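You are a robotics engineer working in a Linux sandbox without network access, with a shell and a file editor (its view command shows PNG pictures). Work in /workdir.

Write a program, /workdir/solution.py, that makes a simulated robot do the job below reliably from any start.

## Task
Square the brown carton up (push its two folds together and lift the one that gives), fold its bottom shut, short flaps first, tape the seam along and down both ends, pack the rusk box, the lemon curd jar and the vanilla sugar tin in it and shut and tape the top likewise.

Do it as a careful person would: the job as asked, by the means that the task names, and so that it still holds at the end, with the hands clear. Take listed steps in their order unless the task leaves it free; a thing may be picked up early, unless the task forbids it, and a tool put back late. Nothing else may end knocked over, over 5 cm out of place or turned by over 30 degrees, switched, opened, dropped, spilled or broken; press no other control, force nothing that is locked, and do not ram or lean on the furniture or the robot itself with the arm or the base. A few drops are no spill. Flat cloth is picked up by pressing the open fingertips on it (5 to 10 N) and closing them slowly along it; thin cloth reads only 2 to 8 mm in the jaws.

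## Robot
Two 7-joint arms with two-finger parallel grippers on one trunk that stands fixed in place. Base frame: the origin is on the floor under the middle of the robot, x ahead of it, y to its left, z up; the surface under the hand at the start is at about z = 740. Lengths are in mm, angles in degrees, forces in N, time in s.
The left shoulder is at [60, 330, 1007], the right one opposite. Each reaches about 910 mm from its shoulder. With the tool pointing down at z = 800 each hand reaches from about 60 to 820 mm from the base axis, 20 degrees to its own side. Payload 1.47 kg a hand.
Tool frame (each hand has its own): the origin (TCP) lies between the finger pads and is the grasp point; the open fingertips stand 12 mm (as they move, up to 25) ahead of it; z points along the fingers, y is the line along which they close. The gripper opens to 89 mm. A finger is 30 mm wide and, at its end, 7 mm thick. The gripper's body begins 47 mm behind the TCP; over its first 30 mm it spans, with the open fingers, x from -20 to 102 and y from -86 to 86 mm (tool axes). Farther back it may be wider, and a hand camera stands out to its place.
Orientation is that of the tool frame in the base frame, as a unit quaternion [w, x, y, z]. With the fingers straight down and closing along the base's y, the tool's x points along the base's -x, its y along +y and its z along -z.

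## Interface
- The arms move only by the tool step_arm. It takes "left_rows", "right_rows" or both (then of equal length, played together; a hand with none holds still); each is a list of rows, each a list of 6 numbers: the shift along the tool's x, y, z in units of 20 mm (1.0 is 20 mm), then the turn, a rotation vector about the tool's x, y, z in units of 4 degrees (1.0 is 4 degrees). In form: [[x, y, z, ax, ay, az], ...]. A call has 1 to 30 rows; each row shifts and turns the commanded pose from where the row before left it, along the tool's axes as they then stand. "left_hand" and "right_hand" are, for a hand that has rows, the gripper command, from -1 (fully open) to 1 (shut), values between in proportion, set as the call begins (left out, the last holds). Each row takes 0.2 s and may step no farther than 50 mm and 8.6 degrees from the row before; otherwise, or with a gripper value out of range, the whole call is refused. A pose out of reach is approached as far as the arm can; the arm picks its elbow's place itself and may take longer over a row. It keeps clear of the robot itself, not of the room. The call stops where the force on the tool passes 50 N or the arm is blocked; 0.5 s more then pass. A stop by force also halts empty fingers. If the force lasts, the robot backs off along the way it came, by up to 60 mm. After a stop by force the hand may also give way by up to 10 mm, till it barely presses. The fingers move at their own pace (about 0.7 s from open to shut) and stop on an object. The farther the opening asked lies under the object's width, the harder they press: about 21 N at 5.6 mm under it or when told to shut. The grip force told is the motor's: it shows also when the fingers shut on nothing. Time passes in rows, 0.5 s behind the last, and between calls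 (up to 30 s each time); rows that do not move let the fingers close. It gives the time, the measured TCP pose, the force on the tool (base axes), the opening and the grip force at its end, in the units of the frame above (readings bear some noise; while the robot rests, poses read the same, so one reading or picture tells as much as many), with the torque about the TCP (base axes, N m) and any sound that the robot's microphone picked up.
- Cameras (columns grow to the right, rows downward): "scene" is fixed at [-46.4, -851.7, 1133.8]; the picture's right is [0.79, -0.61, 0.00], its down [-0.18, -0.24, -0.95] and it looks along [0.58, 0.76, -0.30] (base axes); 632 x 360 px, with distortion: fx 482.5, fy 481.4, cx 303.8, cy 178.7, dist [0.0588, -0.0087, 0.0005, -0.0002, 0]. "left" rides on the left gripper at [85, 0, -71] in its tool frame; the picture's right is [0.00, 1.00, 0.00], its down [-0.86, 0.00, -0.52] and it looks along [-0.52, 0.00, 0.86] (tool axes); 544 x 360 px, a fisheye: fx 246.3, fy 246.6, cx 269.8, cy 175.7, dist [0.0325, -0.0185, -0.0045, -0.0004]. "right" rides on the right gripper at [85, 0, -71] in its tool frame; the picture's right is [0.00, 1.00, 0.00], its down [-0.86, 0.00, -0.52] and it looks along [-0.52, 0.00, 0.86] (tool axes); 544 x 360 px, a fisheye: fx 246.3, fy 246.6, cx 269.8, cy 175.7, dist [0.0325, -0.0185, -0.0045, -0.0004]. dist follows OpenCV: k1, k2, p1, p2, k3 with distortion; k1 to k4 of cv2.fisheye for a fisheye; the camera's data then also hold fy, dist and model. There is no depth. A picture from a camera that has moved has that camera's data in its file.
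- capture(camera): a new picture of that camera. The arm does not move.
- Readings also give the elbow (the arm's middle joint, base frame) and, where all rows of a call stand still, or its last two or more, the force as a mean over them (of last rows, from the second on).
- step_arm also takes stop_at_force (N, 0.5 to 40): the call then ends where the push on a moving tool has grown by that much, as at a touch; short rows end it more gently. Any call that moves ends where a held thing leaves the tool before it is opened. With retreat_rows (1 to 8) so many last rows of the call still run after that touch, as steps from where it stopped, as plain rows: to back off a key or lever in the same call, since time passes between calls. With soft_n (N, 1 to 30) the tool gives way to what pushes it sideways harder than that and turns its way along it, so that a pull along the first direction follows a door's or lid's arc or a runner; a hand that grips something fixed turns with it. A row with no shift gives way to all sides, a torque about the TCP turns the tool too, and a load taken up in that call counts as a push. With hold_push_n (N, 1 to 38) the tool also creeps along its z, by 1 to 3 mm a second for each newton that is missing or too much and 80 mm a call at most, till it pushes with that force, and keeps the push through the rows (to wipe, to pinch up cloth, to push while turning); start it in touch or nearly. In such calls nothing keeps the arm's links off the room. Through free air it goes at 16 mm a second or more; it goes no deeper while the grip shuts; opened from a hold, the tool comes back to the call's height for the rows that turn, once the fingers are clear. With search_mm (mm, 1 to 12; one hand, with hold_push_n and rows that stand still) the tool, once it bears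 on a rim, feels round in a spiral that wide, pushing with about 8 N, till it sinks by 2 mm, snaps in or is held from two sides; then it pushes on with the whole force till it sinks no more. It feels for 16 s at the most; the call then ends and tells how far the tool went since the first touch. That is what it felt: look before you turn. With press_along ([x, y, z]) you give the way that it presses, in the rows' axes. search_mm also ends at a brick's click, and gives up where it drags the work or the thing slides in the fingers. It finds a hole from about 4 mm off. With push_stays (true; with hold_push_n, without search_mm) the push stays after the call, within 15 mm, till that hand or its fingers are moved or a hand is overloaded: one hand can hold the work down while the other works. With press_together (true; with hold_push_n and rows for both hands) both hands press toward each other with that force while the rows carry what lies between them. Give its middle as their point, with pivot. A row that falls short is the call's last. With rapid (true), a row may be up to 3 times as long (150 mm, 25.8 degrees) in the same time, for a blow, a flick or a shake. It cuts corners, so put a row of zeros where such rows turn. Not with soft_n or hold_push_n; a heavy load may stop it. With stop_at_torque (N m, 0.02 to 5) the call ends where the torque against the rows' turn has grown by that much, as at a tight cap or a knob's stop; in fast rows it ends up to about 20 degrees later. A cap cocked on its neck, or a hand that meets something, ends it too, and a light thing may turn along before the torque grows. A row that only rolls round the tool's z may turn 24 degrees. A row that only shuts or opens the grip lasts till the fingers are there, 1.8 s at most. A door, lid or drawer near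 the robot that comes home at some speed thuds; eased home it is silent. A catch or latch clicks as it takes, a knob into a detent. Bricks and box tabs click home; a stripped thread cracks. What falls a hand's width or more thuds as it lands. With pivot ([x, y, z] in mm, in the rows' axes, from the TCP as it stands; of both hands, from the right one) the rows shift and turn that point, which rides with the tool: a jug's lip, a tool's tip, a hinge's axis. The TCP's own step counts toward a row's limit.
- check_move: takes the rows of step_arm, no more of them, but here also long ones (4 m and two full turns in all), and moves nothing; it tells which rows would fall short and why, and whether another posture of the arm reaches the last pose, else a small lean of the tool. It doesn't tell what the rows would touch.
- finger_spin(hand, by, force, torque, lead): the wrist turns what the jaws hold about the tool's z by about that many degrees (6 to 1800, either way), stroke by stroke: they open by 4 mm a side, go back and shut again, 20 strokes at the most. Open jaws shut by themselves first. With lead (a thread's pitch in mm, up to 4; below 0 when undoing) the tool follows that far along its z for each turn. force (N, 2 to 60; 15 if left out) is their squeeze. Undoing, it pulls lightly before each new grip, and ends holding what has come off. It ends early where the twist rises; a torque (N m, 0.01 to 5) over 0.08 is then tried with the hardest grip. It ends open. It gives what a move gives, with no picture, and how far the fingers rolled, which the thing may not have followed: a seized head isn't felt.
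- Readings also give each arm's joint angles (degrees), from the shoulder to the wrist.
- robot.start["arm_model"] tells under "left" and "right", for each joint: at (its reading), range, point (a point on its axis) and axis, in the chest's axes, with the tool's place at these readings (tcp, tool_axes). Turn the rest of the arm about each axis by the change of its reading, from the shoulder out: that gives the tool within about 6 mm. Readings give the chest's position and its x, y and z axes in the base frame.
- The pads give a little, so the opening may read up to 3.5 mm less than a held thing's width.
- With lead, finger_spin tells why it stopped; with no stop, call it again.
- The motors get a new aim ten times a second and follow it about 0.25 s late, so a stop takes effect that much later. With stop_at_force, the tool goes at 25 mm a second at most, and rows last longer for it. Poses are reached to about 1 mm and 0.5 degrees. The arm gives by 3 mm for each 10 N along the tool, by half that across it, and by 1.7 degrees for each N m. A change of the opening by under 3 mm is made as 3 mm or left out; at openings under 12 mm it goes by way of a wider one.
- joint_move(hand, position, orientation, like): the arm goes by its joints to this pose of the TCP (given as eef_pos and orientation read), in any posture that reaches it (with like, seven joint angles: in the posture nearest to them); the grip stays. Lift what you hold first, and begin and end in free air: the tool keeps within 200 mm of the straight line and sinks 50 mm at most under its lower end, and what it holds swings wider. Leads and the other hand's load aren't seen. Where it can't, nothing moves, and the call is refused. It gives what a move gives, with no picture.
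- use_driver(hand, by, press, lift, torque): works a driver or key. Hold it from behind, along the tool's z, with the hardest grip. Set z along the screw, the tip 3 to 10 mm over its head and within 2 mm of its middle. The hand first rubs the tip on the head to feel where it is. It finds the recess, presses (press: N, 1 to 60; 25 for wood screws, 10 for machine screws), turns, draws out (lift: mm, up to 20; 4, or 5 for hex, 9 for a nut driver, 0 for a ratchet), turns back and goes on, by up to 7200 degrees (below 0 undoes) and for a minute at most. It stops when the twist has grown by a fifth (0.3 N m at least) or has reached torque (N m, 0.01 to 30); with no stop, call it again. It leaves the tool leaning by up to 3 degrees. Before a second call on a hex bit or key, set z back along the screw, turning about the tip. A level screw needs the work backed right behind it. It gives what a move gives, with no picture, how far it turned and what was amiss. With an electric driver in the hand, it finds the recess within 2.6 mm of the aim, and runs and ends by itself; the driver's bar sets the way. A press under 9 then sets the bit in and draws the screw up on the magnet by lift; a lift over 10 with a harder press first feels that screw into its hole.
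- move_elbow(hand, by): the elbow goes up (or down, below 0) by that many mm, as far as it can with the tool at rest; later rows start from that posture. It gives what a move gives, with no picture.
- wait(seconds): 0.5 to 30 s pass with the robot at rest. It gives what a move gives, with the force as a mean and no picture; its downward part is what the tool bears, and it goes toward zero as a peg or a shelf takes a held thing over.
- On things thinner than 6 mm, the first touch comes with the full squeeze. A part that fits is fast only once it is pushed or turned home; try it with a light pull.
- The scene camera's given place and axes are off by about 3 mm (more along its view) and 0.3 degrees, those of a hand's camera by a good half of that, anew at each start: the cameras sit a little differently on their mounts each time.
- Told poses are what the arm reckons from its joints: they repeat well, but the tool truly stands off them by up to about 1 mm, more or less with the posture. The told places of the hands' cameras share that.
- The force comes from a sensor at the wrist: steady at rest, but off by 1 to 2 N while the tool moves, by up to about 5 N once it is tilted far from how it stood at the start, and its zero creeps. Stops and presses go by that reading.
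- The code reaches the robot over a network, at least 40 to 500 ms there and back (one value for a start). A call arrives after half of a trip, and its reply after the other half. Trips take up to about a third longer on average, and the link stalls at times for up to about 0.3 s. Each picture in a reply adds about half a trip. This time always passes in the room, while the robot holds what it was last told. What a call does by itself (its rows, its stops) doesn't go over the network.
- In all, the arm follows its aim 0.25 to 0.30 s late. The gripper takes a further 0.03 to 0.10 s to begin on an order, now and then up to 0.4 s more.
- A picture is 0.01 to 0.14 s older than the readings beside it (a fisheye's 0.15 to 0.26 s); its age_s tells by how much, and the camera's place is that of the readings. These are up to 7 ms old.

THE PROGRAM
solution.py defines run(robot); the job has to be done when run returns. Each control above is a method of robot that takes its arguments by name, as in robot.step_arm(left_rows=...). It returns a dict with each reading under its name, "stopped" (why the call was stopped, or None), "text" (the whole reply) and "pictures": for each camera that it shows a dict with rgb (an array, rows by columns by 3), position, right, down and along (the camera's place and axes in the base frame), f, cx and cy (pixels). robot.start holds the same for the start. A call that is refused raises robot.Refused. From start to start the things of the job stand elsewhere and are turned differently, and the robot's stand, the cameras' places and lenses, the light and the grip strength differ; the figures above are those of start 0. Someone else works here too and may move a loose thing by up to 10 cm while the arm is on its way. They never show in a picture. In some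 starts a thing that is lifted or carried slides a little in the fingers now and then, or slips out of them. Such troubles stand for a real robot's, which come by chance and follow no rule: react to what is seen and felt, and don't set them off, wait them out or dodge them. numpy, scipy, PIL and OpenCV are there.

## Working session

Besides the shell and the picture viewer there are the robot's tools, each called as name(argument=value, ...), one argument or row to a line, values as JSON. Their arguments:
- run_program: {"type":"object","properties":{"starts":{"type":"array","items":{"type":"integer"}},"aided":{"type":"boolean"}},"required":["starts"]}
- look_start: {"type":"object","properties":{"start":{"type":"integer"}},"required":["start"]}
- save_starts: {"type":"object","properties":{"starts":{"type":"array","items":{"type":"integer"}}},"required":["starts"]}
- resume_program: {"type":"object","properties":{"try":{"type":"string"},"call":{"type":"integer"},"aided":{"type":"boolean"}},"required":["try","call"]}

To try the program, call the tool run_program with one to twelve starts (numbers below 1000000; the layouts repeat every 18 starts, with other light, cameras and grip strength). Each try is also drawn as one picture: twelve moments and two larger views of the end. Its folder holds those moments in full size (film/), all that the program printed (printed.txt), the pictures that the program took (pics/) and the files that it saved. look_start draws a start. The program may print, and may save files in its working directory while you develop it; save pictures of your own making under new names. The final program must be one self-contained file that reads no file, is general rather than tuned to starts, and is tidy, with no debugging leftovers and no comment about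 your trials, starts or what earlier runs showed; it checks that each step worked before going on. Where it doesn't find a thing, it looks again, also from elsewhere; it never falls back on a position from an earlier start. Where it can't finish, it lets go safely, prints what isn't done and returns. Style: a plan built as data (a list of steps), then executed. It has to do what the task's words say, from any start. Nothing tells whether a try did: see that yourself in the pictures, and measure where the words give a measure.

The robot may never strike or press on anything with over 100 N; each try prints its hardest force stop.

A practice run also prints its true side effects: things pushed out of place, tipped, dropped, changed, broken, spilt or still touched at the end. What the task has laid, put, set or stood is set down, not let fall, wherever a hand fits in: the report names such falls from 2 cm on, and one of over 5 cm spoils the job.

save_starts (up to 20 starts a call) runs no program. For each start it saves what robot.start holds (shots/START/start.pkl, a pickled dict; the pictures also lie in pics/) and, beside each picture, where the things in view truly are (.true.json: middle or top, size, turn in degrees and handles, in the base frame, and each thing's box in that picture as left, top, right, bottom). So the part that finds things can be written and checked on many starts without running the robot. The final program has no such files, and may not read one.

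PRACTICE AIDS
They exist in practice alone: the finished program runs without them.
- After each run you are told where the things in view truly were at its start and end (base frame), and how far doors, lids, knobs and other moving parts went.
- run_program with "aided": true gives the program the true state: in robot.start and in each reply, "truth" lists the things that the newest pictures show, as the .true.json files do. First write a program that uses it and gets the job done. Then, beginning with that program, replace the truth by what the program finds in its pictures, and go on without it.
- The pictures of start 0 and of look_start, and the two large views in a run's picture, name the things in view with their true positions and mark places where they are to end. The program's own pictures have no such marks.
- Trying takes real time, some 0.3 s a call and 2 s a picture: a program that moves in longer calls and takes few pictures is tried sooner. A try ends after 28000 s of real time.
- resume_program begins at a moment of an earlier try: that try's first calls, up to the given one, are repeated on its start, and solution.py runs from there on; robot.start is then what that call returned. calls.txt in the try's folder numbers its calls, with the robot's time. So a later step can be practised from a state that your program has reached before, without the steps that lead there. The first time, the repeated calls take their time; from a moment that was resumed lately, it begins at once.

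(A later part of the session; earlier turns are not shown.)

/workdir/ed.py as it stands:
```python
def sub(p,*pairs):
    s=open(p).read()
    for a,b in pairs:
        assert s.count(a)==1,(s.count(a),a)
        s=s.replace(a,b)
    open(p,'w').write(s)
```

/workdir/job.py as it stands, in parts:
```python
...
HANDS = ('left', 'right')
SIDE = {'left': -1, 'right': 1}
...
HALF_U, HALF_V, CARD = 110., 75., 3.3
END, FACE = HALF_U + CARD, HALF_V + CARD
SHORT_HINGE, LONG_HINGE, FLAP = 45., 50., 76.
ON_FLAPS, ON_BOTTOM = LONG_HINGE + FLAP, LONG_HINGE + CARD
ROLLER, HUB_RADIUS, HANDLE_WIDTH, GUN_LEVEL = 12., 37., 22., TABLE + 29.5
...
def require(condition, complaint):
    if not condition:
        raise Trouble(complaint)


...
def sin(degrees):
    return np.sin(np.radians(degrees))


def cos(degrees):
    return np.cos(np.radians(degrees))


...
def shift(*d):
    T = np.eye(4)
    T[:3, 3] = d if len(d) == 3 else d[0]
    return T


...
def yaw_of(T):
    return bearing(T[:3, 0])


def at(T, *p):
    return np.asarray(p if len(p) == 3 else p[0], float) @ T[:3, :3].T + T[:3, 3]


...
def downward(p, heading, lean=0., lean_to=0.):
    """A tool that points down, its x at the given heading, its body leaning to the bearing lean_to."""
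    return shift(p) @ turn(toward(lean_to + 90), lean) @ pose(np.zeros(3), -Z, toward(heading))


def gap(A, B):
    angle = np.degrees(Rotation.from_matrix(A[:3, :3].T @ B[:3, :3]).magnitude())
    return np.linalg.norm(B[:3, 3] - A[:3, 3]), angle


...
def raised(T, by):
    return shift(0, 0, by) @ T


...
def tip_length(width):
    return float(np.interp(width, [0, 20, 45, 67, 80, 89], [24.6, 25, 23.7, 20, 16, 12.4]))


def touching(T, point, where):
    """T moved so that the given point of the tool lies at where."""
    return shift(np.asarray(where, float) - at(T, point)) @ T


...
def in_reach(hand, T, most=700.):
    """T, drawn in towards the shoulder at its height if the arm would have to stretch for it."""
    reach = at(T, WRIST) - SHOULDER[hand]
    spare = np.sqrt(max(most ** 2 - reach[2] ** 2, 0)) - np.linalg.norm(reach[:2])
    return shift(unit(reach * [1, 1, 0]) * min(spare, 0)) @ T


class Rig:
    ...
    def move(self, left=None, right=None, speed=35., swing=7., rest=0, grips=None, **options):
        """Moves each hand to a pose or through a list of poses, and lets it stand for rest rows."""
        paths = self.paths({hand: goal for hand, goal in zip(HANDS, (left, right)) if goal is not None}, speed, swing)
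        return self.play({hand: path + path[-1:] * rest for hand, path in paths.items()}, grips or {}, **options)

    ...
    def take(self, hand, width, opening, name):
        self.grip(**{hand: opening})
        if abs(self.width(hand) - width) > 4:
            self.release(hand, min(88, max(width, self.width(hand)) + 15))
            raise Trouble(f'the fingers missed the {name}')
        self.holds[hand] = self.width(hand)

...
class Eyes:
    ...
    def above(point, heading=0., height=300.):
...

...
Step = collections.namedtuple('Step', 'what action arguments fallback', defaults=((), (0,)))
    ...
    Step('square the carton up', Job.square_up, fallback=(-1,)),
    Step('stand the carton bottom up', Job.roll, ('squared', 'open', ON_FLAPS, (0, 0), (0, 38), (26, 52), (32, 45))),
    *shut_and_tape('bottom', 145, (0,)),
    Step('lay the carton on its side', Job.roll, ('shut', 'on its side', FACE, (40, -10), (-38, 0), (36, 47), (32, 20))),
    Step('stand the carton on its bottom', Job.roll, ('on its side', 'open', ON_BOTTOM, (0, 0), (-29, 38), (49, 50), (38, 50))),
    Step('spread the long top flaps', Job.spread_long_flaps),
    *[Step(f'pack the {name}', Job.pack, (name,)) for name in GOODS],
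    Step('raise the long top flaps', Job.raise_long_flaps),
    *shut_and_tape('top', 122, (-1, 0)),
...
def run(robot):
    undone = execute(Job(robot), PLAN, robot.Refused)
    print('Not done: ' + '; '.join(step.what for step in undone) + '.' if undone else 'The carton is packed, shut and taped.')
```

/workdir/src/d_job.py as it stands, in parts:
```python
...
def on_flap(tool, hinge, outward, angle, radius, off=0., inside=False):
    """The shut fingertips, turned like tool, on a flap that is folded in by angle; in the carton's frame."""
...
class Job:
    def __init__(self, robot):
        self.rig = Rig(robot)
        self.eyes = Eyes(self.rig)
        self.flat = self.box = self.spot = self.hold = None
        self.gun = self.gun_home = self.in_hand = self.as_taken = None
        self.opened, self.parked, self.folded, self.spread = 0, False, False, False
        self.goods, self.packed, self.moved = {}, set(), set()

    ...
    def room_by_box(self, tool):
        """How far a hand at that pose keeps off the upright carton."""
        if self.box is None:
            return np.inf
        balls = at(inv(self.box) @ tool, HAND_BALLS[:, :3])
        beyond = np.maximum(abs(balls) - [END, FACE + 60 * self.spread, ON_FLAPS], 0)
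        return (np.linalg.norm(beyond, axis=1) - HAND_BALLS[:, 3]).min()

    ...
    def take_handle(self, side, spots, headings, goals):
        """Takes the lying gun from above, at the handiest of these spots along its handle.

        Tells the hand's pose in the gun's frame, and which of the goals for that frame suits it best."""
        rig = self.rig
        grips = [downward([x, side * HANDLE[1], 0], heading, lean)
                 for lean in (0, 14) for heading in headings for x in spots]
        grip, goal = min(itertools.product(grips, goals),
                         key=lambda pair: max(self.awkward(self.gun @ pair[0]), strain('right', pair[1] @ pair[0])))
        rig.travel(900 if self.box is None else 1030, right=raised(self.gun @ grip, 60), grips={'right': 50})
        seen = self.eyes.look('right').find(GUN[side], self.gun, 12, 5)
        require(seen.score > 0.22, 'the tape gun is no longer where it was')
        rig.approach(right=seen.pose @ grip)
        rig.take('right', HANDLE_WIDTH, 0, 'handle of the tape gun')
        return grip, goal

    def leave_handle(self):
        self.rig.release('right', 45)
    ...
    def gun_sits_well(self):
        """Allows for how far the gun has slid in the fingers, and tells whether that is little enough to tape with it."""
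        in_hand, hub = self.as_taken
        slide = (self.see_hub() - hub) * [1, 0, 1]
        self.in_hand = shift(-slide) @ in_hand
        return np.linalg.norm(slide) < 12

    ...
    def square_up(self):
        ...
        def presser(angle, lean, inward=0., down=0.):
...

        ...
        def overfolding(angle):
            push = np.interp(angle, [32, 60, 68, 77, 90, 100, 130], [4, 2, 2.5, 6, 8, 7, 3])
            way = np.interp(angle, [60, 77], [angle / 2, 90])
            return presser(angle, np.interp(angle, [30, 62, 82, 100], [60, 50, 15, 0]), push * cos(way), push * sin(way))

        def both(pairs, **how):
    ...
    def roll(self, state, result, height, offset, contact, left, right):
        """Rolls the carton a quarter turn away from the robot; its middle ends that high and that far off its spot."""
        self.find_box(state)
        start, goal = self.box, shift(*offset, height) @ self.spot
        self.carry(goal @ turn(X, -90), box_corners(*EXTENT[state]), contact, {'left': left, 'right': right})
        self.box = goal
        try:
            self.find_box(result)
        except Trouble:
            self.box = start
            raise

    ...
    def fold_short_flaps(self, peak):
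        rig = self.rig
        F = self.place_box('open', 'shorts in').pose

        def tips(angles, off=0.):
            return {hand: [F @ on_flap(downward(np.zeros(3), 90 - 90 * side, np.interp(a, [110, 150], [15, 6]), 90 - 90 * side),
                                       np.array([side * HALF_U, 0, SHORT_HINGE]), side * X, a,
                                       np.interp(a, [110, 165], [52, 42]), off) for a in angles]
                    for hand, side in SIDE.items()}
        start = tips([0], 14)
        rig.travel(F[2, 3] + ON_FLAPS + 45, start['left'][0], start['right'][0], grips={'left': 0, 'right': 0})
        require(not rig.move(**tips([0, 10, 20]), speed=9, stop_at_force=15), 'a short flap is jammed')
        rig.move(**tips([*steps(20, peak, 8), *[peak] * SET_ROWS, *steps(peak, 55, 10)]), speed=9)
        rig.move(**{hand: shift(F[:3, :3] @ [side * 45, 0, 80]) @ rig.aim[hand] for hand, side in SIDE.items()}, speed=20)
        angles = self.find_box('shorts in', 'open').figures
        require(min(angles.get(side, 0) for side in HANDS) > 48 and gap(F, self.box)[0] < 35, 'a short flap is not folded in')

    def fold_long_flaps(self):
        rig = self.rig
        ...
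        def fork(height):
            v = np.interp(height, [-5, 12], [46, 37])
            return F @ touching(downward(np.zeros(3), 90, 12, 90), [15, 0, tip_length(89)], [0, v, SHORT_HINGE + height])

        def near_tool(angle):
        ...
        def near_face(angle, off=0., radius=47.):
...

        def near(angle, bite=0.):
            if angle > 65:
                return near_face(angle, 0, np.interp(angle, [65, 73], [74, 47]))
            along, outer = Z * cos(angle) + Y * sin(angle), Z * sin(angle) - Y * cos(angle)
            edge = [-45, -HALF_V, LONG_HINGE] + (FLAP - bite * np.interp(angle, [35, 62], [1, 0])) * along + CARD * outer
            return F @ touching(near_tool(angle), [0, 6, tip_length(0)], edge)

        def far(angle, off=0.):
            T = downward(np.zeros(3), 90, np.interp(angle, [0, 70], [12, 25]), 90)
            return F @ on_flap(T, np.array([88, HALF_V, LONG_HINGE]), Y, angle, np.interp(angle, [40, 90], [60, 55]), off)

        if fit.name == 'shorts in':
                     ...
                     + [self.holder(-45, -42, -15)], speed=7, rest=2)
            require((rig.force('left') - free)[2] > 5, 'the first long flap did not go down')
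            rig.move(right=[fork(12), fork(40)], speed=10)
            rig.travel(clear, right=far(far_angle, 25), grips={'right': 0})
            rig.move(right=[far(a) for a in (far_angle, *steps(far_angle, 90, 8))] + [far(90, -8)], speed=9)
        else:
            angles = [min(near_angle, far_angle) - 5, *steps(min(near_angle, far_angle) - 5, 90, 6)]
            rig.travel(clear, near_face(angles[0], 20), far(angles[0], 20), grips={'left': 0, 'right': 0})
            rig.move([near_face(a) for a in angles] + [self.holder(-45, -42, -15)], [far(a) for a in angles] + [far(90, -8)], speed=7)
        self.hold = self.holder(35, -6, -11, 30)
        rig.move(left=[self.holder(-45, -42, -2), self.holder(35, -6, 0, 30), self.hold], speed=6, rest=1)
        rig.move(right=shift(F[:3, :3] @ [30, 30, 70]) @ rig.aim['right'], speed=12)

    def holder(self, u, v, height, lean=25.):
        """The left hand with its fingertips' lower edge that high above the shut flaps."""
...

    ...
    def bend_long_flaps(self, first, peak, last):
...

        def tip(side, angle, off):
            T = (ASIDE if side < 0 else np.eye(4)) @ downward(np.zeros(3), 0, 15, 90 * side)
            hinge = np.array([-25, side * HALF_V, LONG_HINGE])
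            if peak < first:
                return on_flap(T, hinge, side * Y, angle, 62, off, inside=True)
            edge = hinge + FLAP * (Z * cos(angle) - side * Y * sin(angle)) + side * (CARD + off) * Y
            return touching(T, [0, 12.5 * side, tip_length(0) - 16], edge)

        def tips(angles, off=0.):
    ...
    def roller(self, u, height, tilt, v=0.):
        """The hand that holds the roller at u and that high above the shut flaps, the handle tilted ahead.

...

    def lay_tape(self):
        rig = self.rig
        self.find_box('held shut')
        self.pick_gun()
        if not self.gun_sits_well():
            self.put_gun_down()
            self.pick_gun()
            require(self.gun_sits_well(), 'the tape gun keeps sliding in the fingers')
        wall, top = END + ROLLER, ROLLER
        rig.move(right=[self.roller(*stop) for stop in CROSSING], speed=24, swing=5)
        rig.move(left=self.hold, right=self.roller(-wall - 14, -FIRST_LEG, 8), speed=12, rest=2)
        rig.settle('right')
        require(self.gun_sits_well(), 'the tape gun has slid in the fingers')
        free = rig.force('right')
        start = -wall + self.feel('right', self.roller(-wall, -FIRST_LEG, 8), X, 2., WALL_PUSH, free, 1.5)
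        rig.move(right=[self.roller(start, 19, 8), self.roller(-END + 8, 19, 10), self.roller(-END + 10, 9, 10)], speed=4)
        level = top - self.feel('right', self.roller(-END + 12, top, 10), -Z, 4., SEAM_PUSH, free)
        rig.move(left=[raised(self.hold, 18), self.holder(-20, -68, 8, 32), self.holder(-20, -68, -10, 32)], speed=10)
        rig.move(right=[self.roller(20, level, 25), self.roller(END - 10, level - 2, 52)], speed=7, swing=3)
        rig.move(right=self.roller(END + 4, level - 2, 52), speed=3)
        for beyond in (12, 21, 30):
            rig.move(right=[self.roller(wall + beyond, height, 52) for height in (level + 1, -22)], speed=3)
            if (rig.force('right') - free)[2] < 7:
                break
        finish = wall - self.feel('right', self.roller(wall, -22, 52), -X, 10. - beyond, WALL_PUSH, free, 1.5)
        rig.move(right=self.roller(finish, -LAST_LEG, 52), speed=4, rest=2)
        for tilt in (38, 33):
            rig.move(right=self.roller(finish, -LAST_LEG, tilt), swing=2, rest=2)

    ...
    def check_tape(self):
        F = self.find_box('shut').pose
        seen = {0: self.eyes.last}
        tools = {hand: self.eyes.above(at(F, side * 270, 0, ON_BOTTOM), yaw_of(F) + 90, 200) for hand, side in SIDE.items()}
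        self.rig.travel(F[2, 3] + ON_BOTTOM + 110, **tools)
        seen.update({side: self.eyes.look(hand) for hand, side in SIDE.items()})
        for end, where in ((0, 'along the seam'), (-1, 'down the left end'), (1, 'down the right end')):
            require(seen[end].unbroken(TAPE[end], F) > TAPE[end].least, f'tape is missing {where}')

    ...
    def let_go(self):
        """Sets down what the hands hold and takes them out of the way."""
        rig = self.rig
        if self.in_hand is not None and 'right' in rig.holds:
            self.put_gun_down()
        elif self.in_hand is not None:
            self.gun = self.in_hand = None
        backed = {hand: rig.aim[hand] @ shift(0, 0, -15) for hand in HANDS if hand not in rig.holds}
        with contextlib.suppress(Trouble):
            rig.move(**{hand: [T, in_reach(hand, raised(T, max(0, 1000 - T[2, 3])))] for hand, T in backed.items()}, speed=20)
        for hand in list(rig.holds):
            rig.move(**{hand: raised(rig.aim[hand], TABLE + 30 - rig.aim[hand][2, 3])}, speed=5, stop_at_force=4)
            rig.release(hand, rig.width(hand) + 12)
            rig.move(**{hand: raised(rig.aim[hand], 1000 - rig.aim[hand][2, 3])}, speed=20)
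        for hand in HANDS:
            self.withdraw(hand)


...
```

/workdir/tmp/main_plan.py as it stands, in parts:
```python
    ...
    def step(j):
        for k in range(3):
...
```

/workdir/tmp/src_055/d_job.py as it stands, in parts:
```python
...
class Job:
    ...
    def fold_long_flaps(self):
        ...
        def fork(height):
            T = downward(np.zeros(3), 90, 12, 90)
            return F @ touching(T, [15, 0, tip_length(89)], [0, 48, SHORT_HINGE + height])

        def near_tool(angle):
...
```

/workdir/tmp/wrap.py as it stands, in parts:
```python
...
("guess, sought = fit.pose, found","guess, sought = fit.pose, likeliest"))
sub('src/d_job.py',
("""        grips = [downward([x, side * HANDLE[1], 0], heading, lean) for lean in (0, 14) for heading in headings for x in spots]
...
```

```bash
cd /workdir; cat > tmp/wrap2.py <<'E'
from ed import sub
sub('src/d_job.py',
('''"""Allows for how far the gun has slid in the fingers, and tells whether that is little enough to tape with it."""''',
 '''"""Allows for how far the gun has slid in the fingers, and tells whether one can still tape with it."""'''),
("""            return presser(angle, np.interp(angle, [30, 62, 82, 100], [60, 50, 15, 0]), push * cos(way), push * sin(way))
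""","""            lean = np.interp(angle, [30, 62, 82, 100], [60, 50, 15, 0])
            return presser(angle, lean, push * cos(way), push * sin(way))
"""),
("""        def tips(angles, off=0.):
            return {hand: [F @ on_flap(downward(np.zeros(3), 90 - 90 * side, np.interp(a, [110, 150], [15, 6]), 90 - 90 * side),
                                       np.array([side * HALF_U, 0, SHORT_HINGE]), side * X, a,
                                       np.interp(a, [110, 165], [52, 42]), off) for a in angles]
                    for hand, side in SIDE.items()}
""","""        def tip(side, angle, off):
            T = downward(np.zeros(3), 90 - 90 * side, np.interp(angle, [110, 150], [15, 6]), 90 - 90 * side)
            hinge = np.array([side * HALF_U, 0, SHORT_HINGE])
            return on_flap(T, hinge, side * X, angle, np.interp(angle, [110, 165], [52, 42]), off)

        def tips(angles, off=0.):
            return {hand: [F @ tip(side, a, off) for a in angles] for hand, side in SIDE.items()}
"""),
("""        rig.move(**{hand: shift(F[:3, :3] @ [side * 45, 0, 80]) @ rig.aim[hand] for hand, side in SIDE.items()}, speed=20)
""","""        rig.move(**{hand: shift(F[:3, :3] @ [SIDE[hand] * 45, 0, 80]) @ rig.aim[hand] for hand in HANDS}, speed=20)
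"""),
("""        require(min(angles.get(side, 0) for side in HANDS) > 48 and gap(F, self.box)[0] < 35, 'a short flap is not folded in')
""","""        require(min(angles.get(side, 0) for side in HANDS) > 48 and gap(F, self.box)[0] < 35,
                'a short flap is not folded in')
"""),
("""            return F @ touching(downward(np.zeros(3), 90, 12, 90), [15, 0, tip_length(89)], [0, v, SHORT_HINGE + height])
""","""            T = downward(np.zeros(3), 90, 12, 90)
            return F @ touching(T, [15, 0, tip_length(89)], [0, v, SHORT_HINGE + height])
"""),
("""            edge = [-45, -HALF_V, LONG_HINGE] + (FLAP - bite * np.interp(angle, [35, 62], [1, 0])) * along + CARD * outer
""","""            radius = FLAP - bite * np.interp(angle, [35, 62], [1, 0])
            edge = [-45, -HALF_V, LONG_HINGE] + radius * along + CARD * outer
"""),
("""            return F @ on_flap(T, np.array([88, HALF_V, LONG_HINGE]), Y, angle, np.interp(angle, [40, 90], [60, 55]), off)
""","""            radius = np.interp(angle, [40, 90], [60, 55])
            return F @ on_flap(T, np.array([88, HALF_V, LONG_HINGE]), Y, angle, radius, off)
"""),
("""            rig.move([near_face(a) for a in angles] + [self.holder(-45, -42, -15)], [far(a) for a in angles] + [far(90, -8)], speed=7)
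""","""            rig.move([near_face(a) for a in angles] + [self.holder(-45, -42, -15)],
                     [far(a) for a in angles] + [far(90, -8)], speed=7)
"""),
("""        rig.move(right=[self.roller(start, 19, 8), self.roller(-END + 8, 19, 10), self.roller(-END + 10, 9, 10)], speed=4)
""","""        corner = (start, 19, 8), (-END + 8, 19, 10), (-END + 10, 9, 10)
        rig.move(right=[self.roller(*stop) for stop in corner], speed=4)
"""),
("""        tools = {hand: self.eyes.above(at(F, side * 270, 0, ON_BOTTOM), yaw_of(F) + 90, 200) for hand, side in SIDE.items()}
""","""        tools = {hand: self.eyes.above(at(F, SIDE[hand] * 270, 0, ON_BOTTOM), yaw_of(F) + 90, 200) for hand in HANDS}
"""),
("""            rig.move(**{hand: [T, in_reach(hand, raised(T, max(0, 1000 - T[2, 3])))] for hand, T in backed.items()}, speed=20)
""","""            rig.move(**{hand: [T, in_reach(hand, raised(T, max(0, 1000 - T[2, 3])))] for hand, T in backed.items()},
                     speed=20)
"""),
# the gun's home is where it lay before the robot first moved it
("""        self.opened, self.parked, self.folded, self.spread = 0, False, False, False
""","""        self.opened, self.borrowed, self.parked, self.folded, self.spread = 0, False, False, False, False
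"""),
("""        rig.take('right', HANDLE_WIDTH, 0, 'handle of the tape gun')
        return grip, goal
""","""        rig.take('right', HANDLE_WIDTH, 0, 'handle of the tape gun')
        self.borrowed = True
        return grip, goal
"""),
("""            if self.box is None:
                self.gun_home = self.gun
""","""            if not self.borrowed:
                self.gun_home = self.gun
"""))
sub('src/e_plan.py',
("""    Step('stand the carton bottom up', Job.roll, ('squared', 'open', ON_FLAPS, (0, 0), (0, 38), (26, 52), (32, 45))),
""","""    Step('stand the carton bottom up', Job.roll,
         ('squared', 'open', ON_FLAPS, (0, 0), (0, 38), (26, 52), (32, 45))),
"""),
("""    Step('lay the carton on its side', Job.roll, ('shut', 'on its side', FACE, (40, -10), (-38, 0), (36, 47), (32, 20))),
    Step('stand the carton on its bottom', Job.roll, ('on its side', 'open', ON_BOTTOM, (0, 0), (-29, 38), (49, 50), (38, 50))),
""","""    Step('lay the carton on its side', Job.roll,
         ('shut', 'on its side', FACE, (40, -10), (-38, 0), (36, 47), (32, 20))),
    Step('stand the carton on its bottom', Job.roll,
         ('on its side', 'open', ON_BOTTOM, (0, 0), (-29, 38), (49, 50), (38, 50))),
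"""),
("""    print('Not done: ' + '; '.join(step.what for step in undone) + '.' if undone else 'The carton is packed, shut and taped.')
""","""    if undone:
        print('Not done: ' + '; '.join(step.what for step in undone) + '.')
    else:
        print('The carton is packed, shut and taped.')
"""))
sub('src/d_job.py',
('''        """Rolls the carton a quarter turn away from the robot; its middle ends that high and that far off its spot."""
''','''        """Rolls the carton a quarter turn away from the robot; its middle ends that high and that far off its spot.

        contact is the point (v, z) of the end walls that the hands take; left and right give their slope and roll."""
'''))
E
python tmp/wrap2.py; ./build.sh; awk 'length>120{print NR": "$0}' job.py; diff <(python -c "import ast;print(ast.unparse(ast.parse(open('tmp/before.py').read())))") <(python -c "import ast;print(ast.unparse(ast.parse(open('job.py').read())))") | grep '^>' | cut -c1-170; cp job.py solution.py; cp job.py keep/job_071.py; cat tapes.py | head -40
```

```text
>         options = [self.paths({hand: self.route(hand, goals[hand], height, detour) for hand in goals}, speed, 8.4) for detour in (0, 60, 120, 180)]
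>         tip = [on_short(side, FLAP, v) for v in (-HALF_V, HALF_V)]
>         edges.append(line(*tip, (-side if shorts_in else side) * X, BROWN, 30))
>             hinge = [(side * END + v * sin(skew), v, SHORT_HINGE) for v in (-HALF_V, HALF_V)]
>             edges.append(line(*hinge, side * X, BROWN))
>         """The best fit of the thing within reach mm and swing degrees of the guess; of equals, the nearer one."""
>         strides = np.array([2.5, 2.5, notch / 3 * (swing > 0)]) * (reach > 0)
>         moves = np.array(list(itertools.product((0, -1, 1), repeat=3))) * strides
>                 values = figures[name] + share ** 1.5 * spread * np.linspace(-1, 1, 11)
>                 figures = max(({**figures, name: value} for value in values), key=lambda option: self.support(outline(option), base, place[None], span, blur).mean())
>                 places = place + share * moves
>                 place = places[self.support(pieces, base, places, span, blur).mean(1).argmax()]
>             view = self.look(hand, self.above(point, heading, height + z))
>             fit, likeliest, sureness = self.best(view, options, guess, 130)
>             near = np.linalg.norm((at(fit.pose, likeliest.middle) - point)[:2]) < 40 + np.hypot(x, y)
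>                 guess, sought = (fit.pose, likeliest)
>         self.opened, self.borrowed, self.parked, self.folded, self.spread = (0, False, False, False, False)
>         self.borrowed = True
>         met = rig.move(right=raised(tool, GUN_LEVEL - top[2]), speed=2, stop_at_force=4)
>         require(met, 'the hand does not meet the tape gun')
>             lean = turn(Y, np.interp(angle, [8, 48], [0, -48]))
>             return laid @ shift(end) @ lean @ downward(np.zeros(3), yaw_of(tool))
>             if not self.borrowed:
>         """Allows for how far the gun has slid in the fingers, and tells whether one can still tape with it."""
>         """The hand's way from the lying gun to above the carton's end. The gun rears up, its nose near the table."""
>             lean = np.interp(angle, [30, 62, 82, 100], [60, 50, 15, 0])
>             return presser(angle, lean, push * cos(way), push * sin(way))
>         """Rolls the carton a quarter turn away from the robot; its middle ends that high and that far off its spot.
> 
>         contact is the point (v, z) of the end walls that the hands take; left and right give their slope and roll."""
>         def tip(side, angle, off):
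>             T = downward(np.zeros(3), 90 - 90 * side, np.interp(angle, [110, 150], [15, 6]), 90 - 90 * side)
>             hinge = np.array([side * HALF_U, 0, SHORT_HINGE])
>             return on_flap(T, hinge, side * X, angle, np.interp(angle, [110, 165], [52, 42]), off)
> 
>             return {hand: [F @ tip(side, a, off) for a in angles] for hand, side in SIDE.items()}
>         rig.move(**{hand: shift(F[:3, :3] @ [SIDE[hand] * 45, 0, 80]) @ rig.aim[hand] for hand in HANDS}, speed=20)
>             T = downward(np.zeros(3), 90, 12, 90)
>             return F @ touching(T, [15, 0, tip_length(89)], [0, v, SHORT_HINGE + height])
>             radius = FLAP - bite * np.interp(angle, [35, 62], [1, 0])
>             edge = [-45, -HALF_V, LONG_HINGE] + radius * along + CARD * outer
>             radius = np.interp(angle, [40, 90], [60, 55])
>             return F @ on_flap(T, np.array([88, HALF_V, LONG_HINGE]), Y, angle, radius, off)
>         corner = ((start, 19, 8), (-END + 8, 19, 10), (-END + 10, 9, 10))
>         rig.move(right=[self.roller(*stop) for stop in corner], speed=4)
>         tools = {hand: self.eyes.above(at(F, SIDE[hand] * 270, 0, ON_BOTTOM), yaw_of(F) + 90, 200) for hand in HANDS}
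>     if undone:
>         print('Not done: ' + '; '.join((step.what for step in undone)) + '.')
>     else:
>         print('The carton is packed, shut and taped.')
"""tapes.py runs : rectified tape views (left wall | top | right wall) of the bottom and top checks, and the last look inside -> tmp/v.png"""
import sys,glob,json,numpy as np,cv2,cam
from PIL import Image,ImageDraw
from job import *
K=.9
def patch(c,F,o,a,b,w,h):
    s,t=np.meshgrid(np.arange(0,w,1/K),np.arange(0,h,1/K));P=at(F,np.array(o)+s[...,None]*a+t[...,None]*b)
    uv=cam.project(c,P).astype(np.float32);return cv2.remap(c['rgb'],uv[...,0],uv[...,1],cv2.INTER_LINEAR)
def strip(top,left,right,z):
    F=View(top,40).find(CARTON['shut'],frame(*top['position'][:2],z,-97),60,24).pose
    hv=70
    row=[patch(left,F,(-END,hv,-ON_BOTTOM),Z,-Y,106,2*hv),patch(top,F,(-END,hv,ON_BOTTOM),X,-Y,2*END,2*hv),patch(right,F,(END,hv,ON_BOTTOM),-Z,-Y,106,2*hv)]
    return np.hstack(row)
rows=[]
for d in sorted(sum((glob.glob(f'/workdir/runs/{r}*') for r in sys.argv[1:]),[])):
    fs=[f for f in sorted(glob.glob(d+'/pics/*.png')) if 'scene' not in f][2:];J=[json.load(open(f[:-3]+'json')) for f in fs];got={};inside=None
    for i,(f,j) in enumerate(zip(fs,J)):
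        if 'left' in f and 0<i<len(fs)-1 and 'right' in fs[i+1] and abs(J[i+1]['position'][2]-j['position'][2])<6 and 480<j['position'][1]-J[i+1]['position'][1]<580:
            low=j['position'][2]<1085;got[low]=strip(*[cam.load(fs[k]) for k in(i-1,i,i+1)],TABLE+(ON_BOTTOM if low else ON_FLAPS))
        if 'right' in f and 1214<j['position'][2]<1224 and False in got and True not in got and abs(j['position'][0]-430)<30: inside=f
    blank=np.zeros((126,396,3),np.uint8);parts=[cv2.resize(got.get(k,blank),(396,126)) for k in(False,True)]
    parts.insert(1,cv2.resize(cam.load(inside)['rgb'][110:240,175:365],(184,126)) if inside else blank[:,:184])
    im=Image.fromarray(np.hstack([np.pad(p,((0,4),(0,6),(0,0))) for p in parts]));ImageDraw.Draw(im).text((2,2),d.split('/')[-1],fill='yellow');rows.append(np.array(im))
Image.fromarray(np.vstack(rows)).save('/workdir/tmp/v.png')
```

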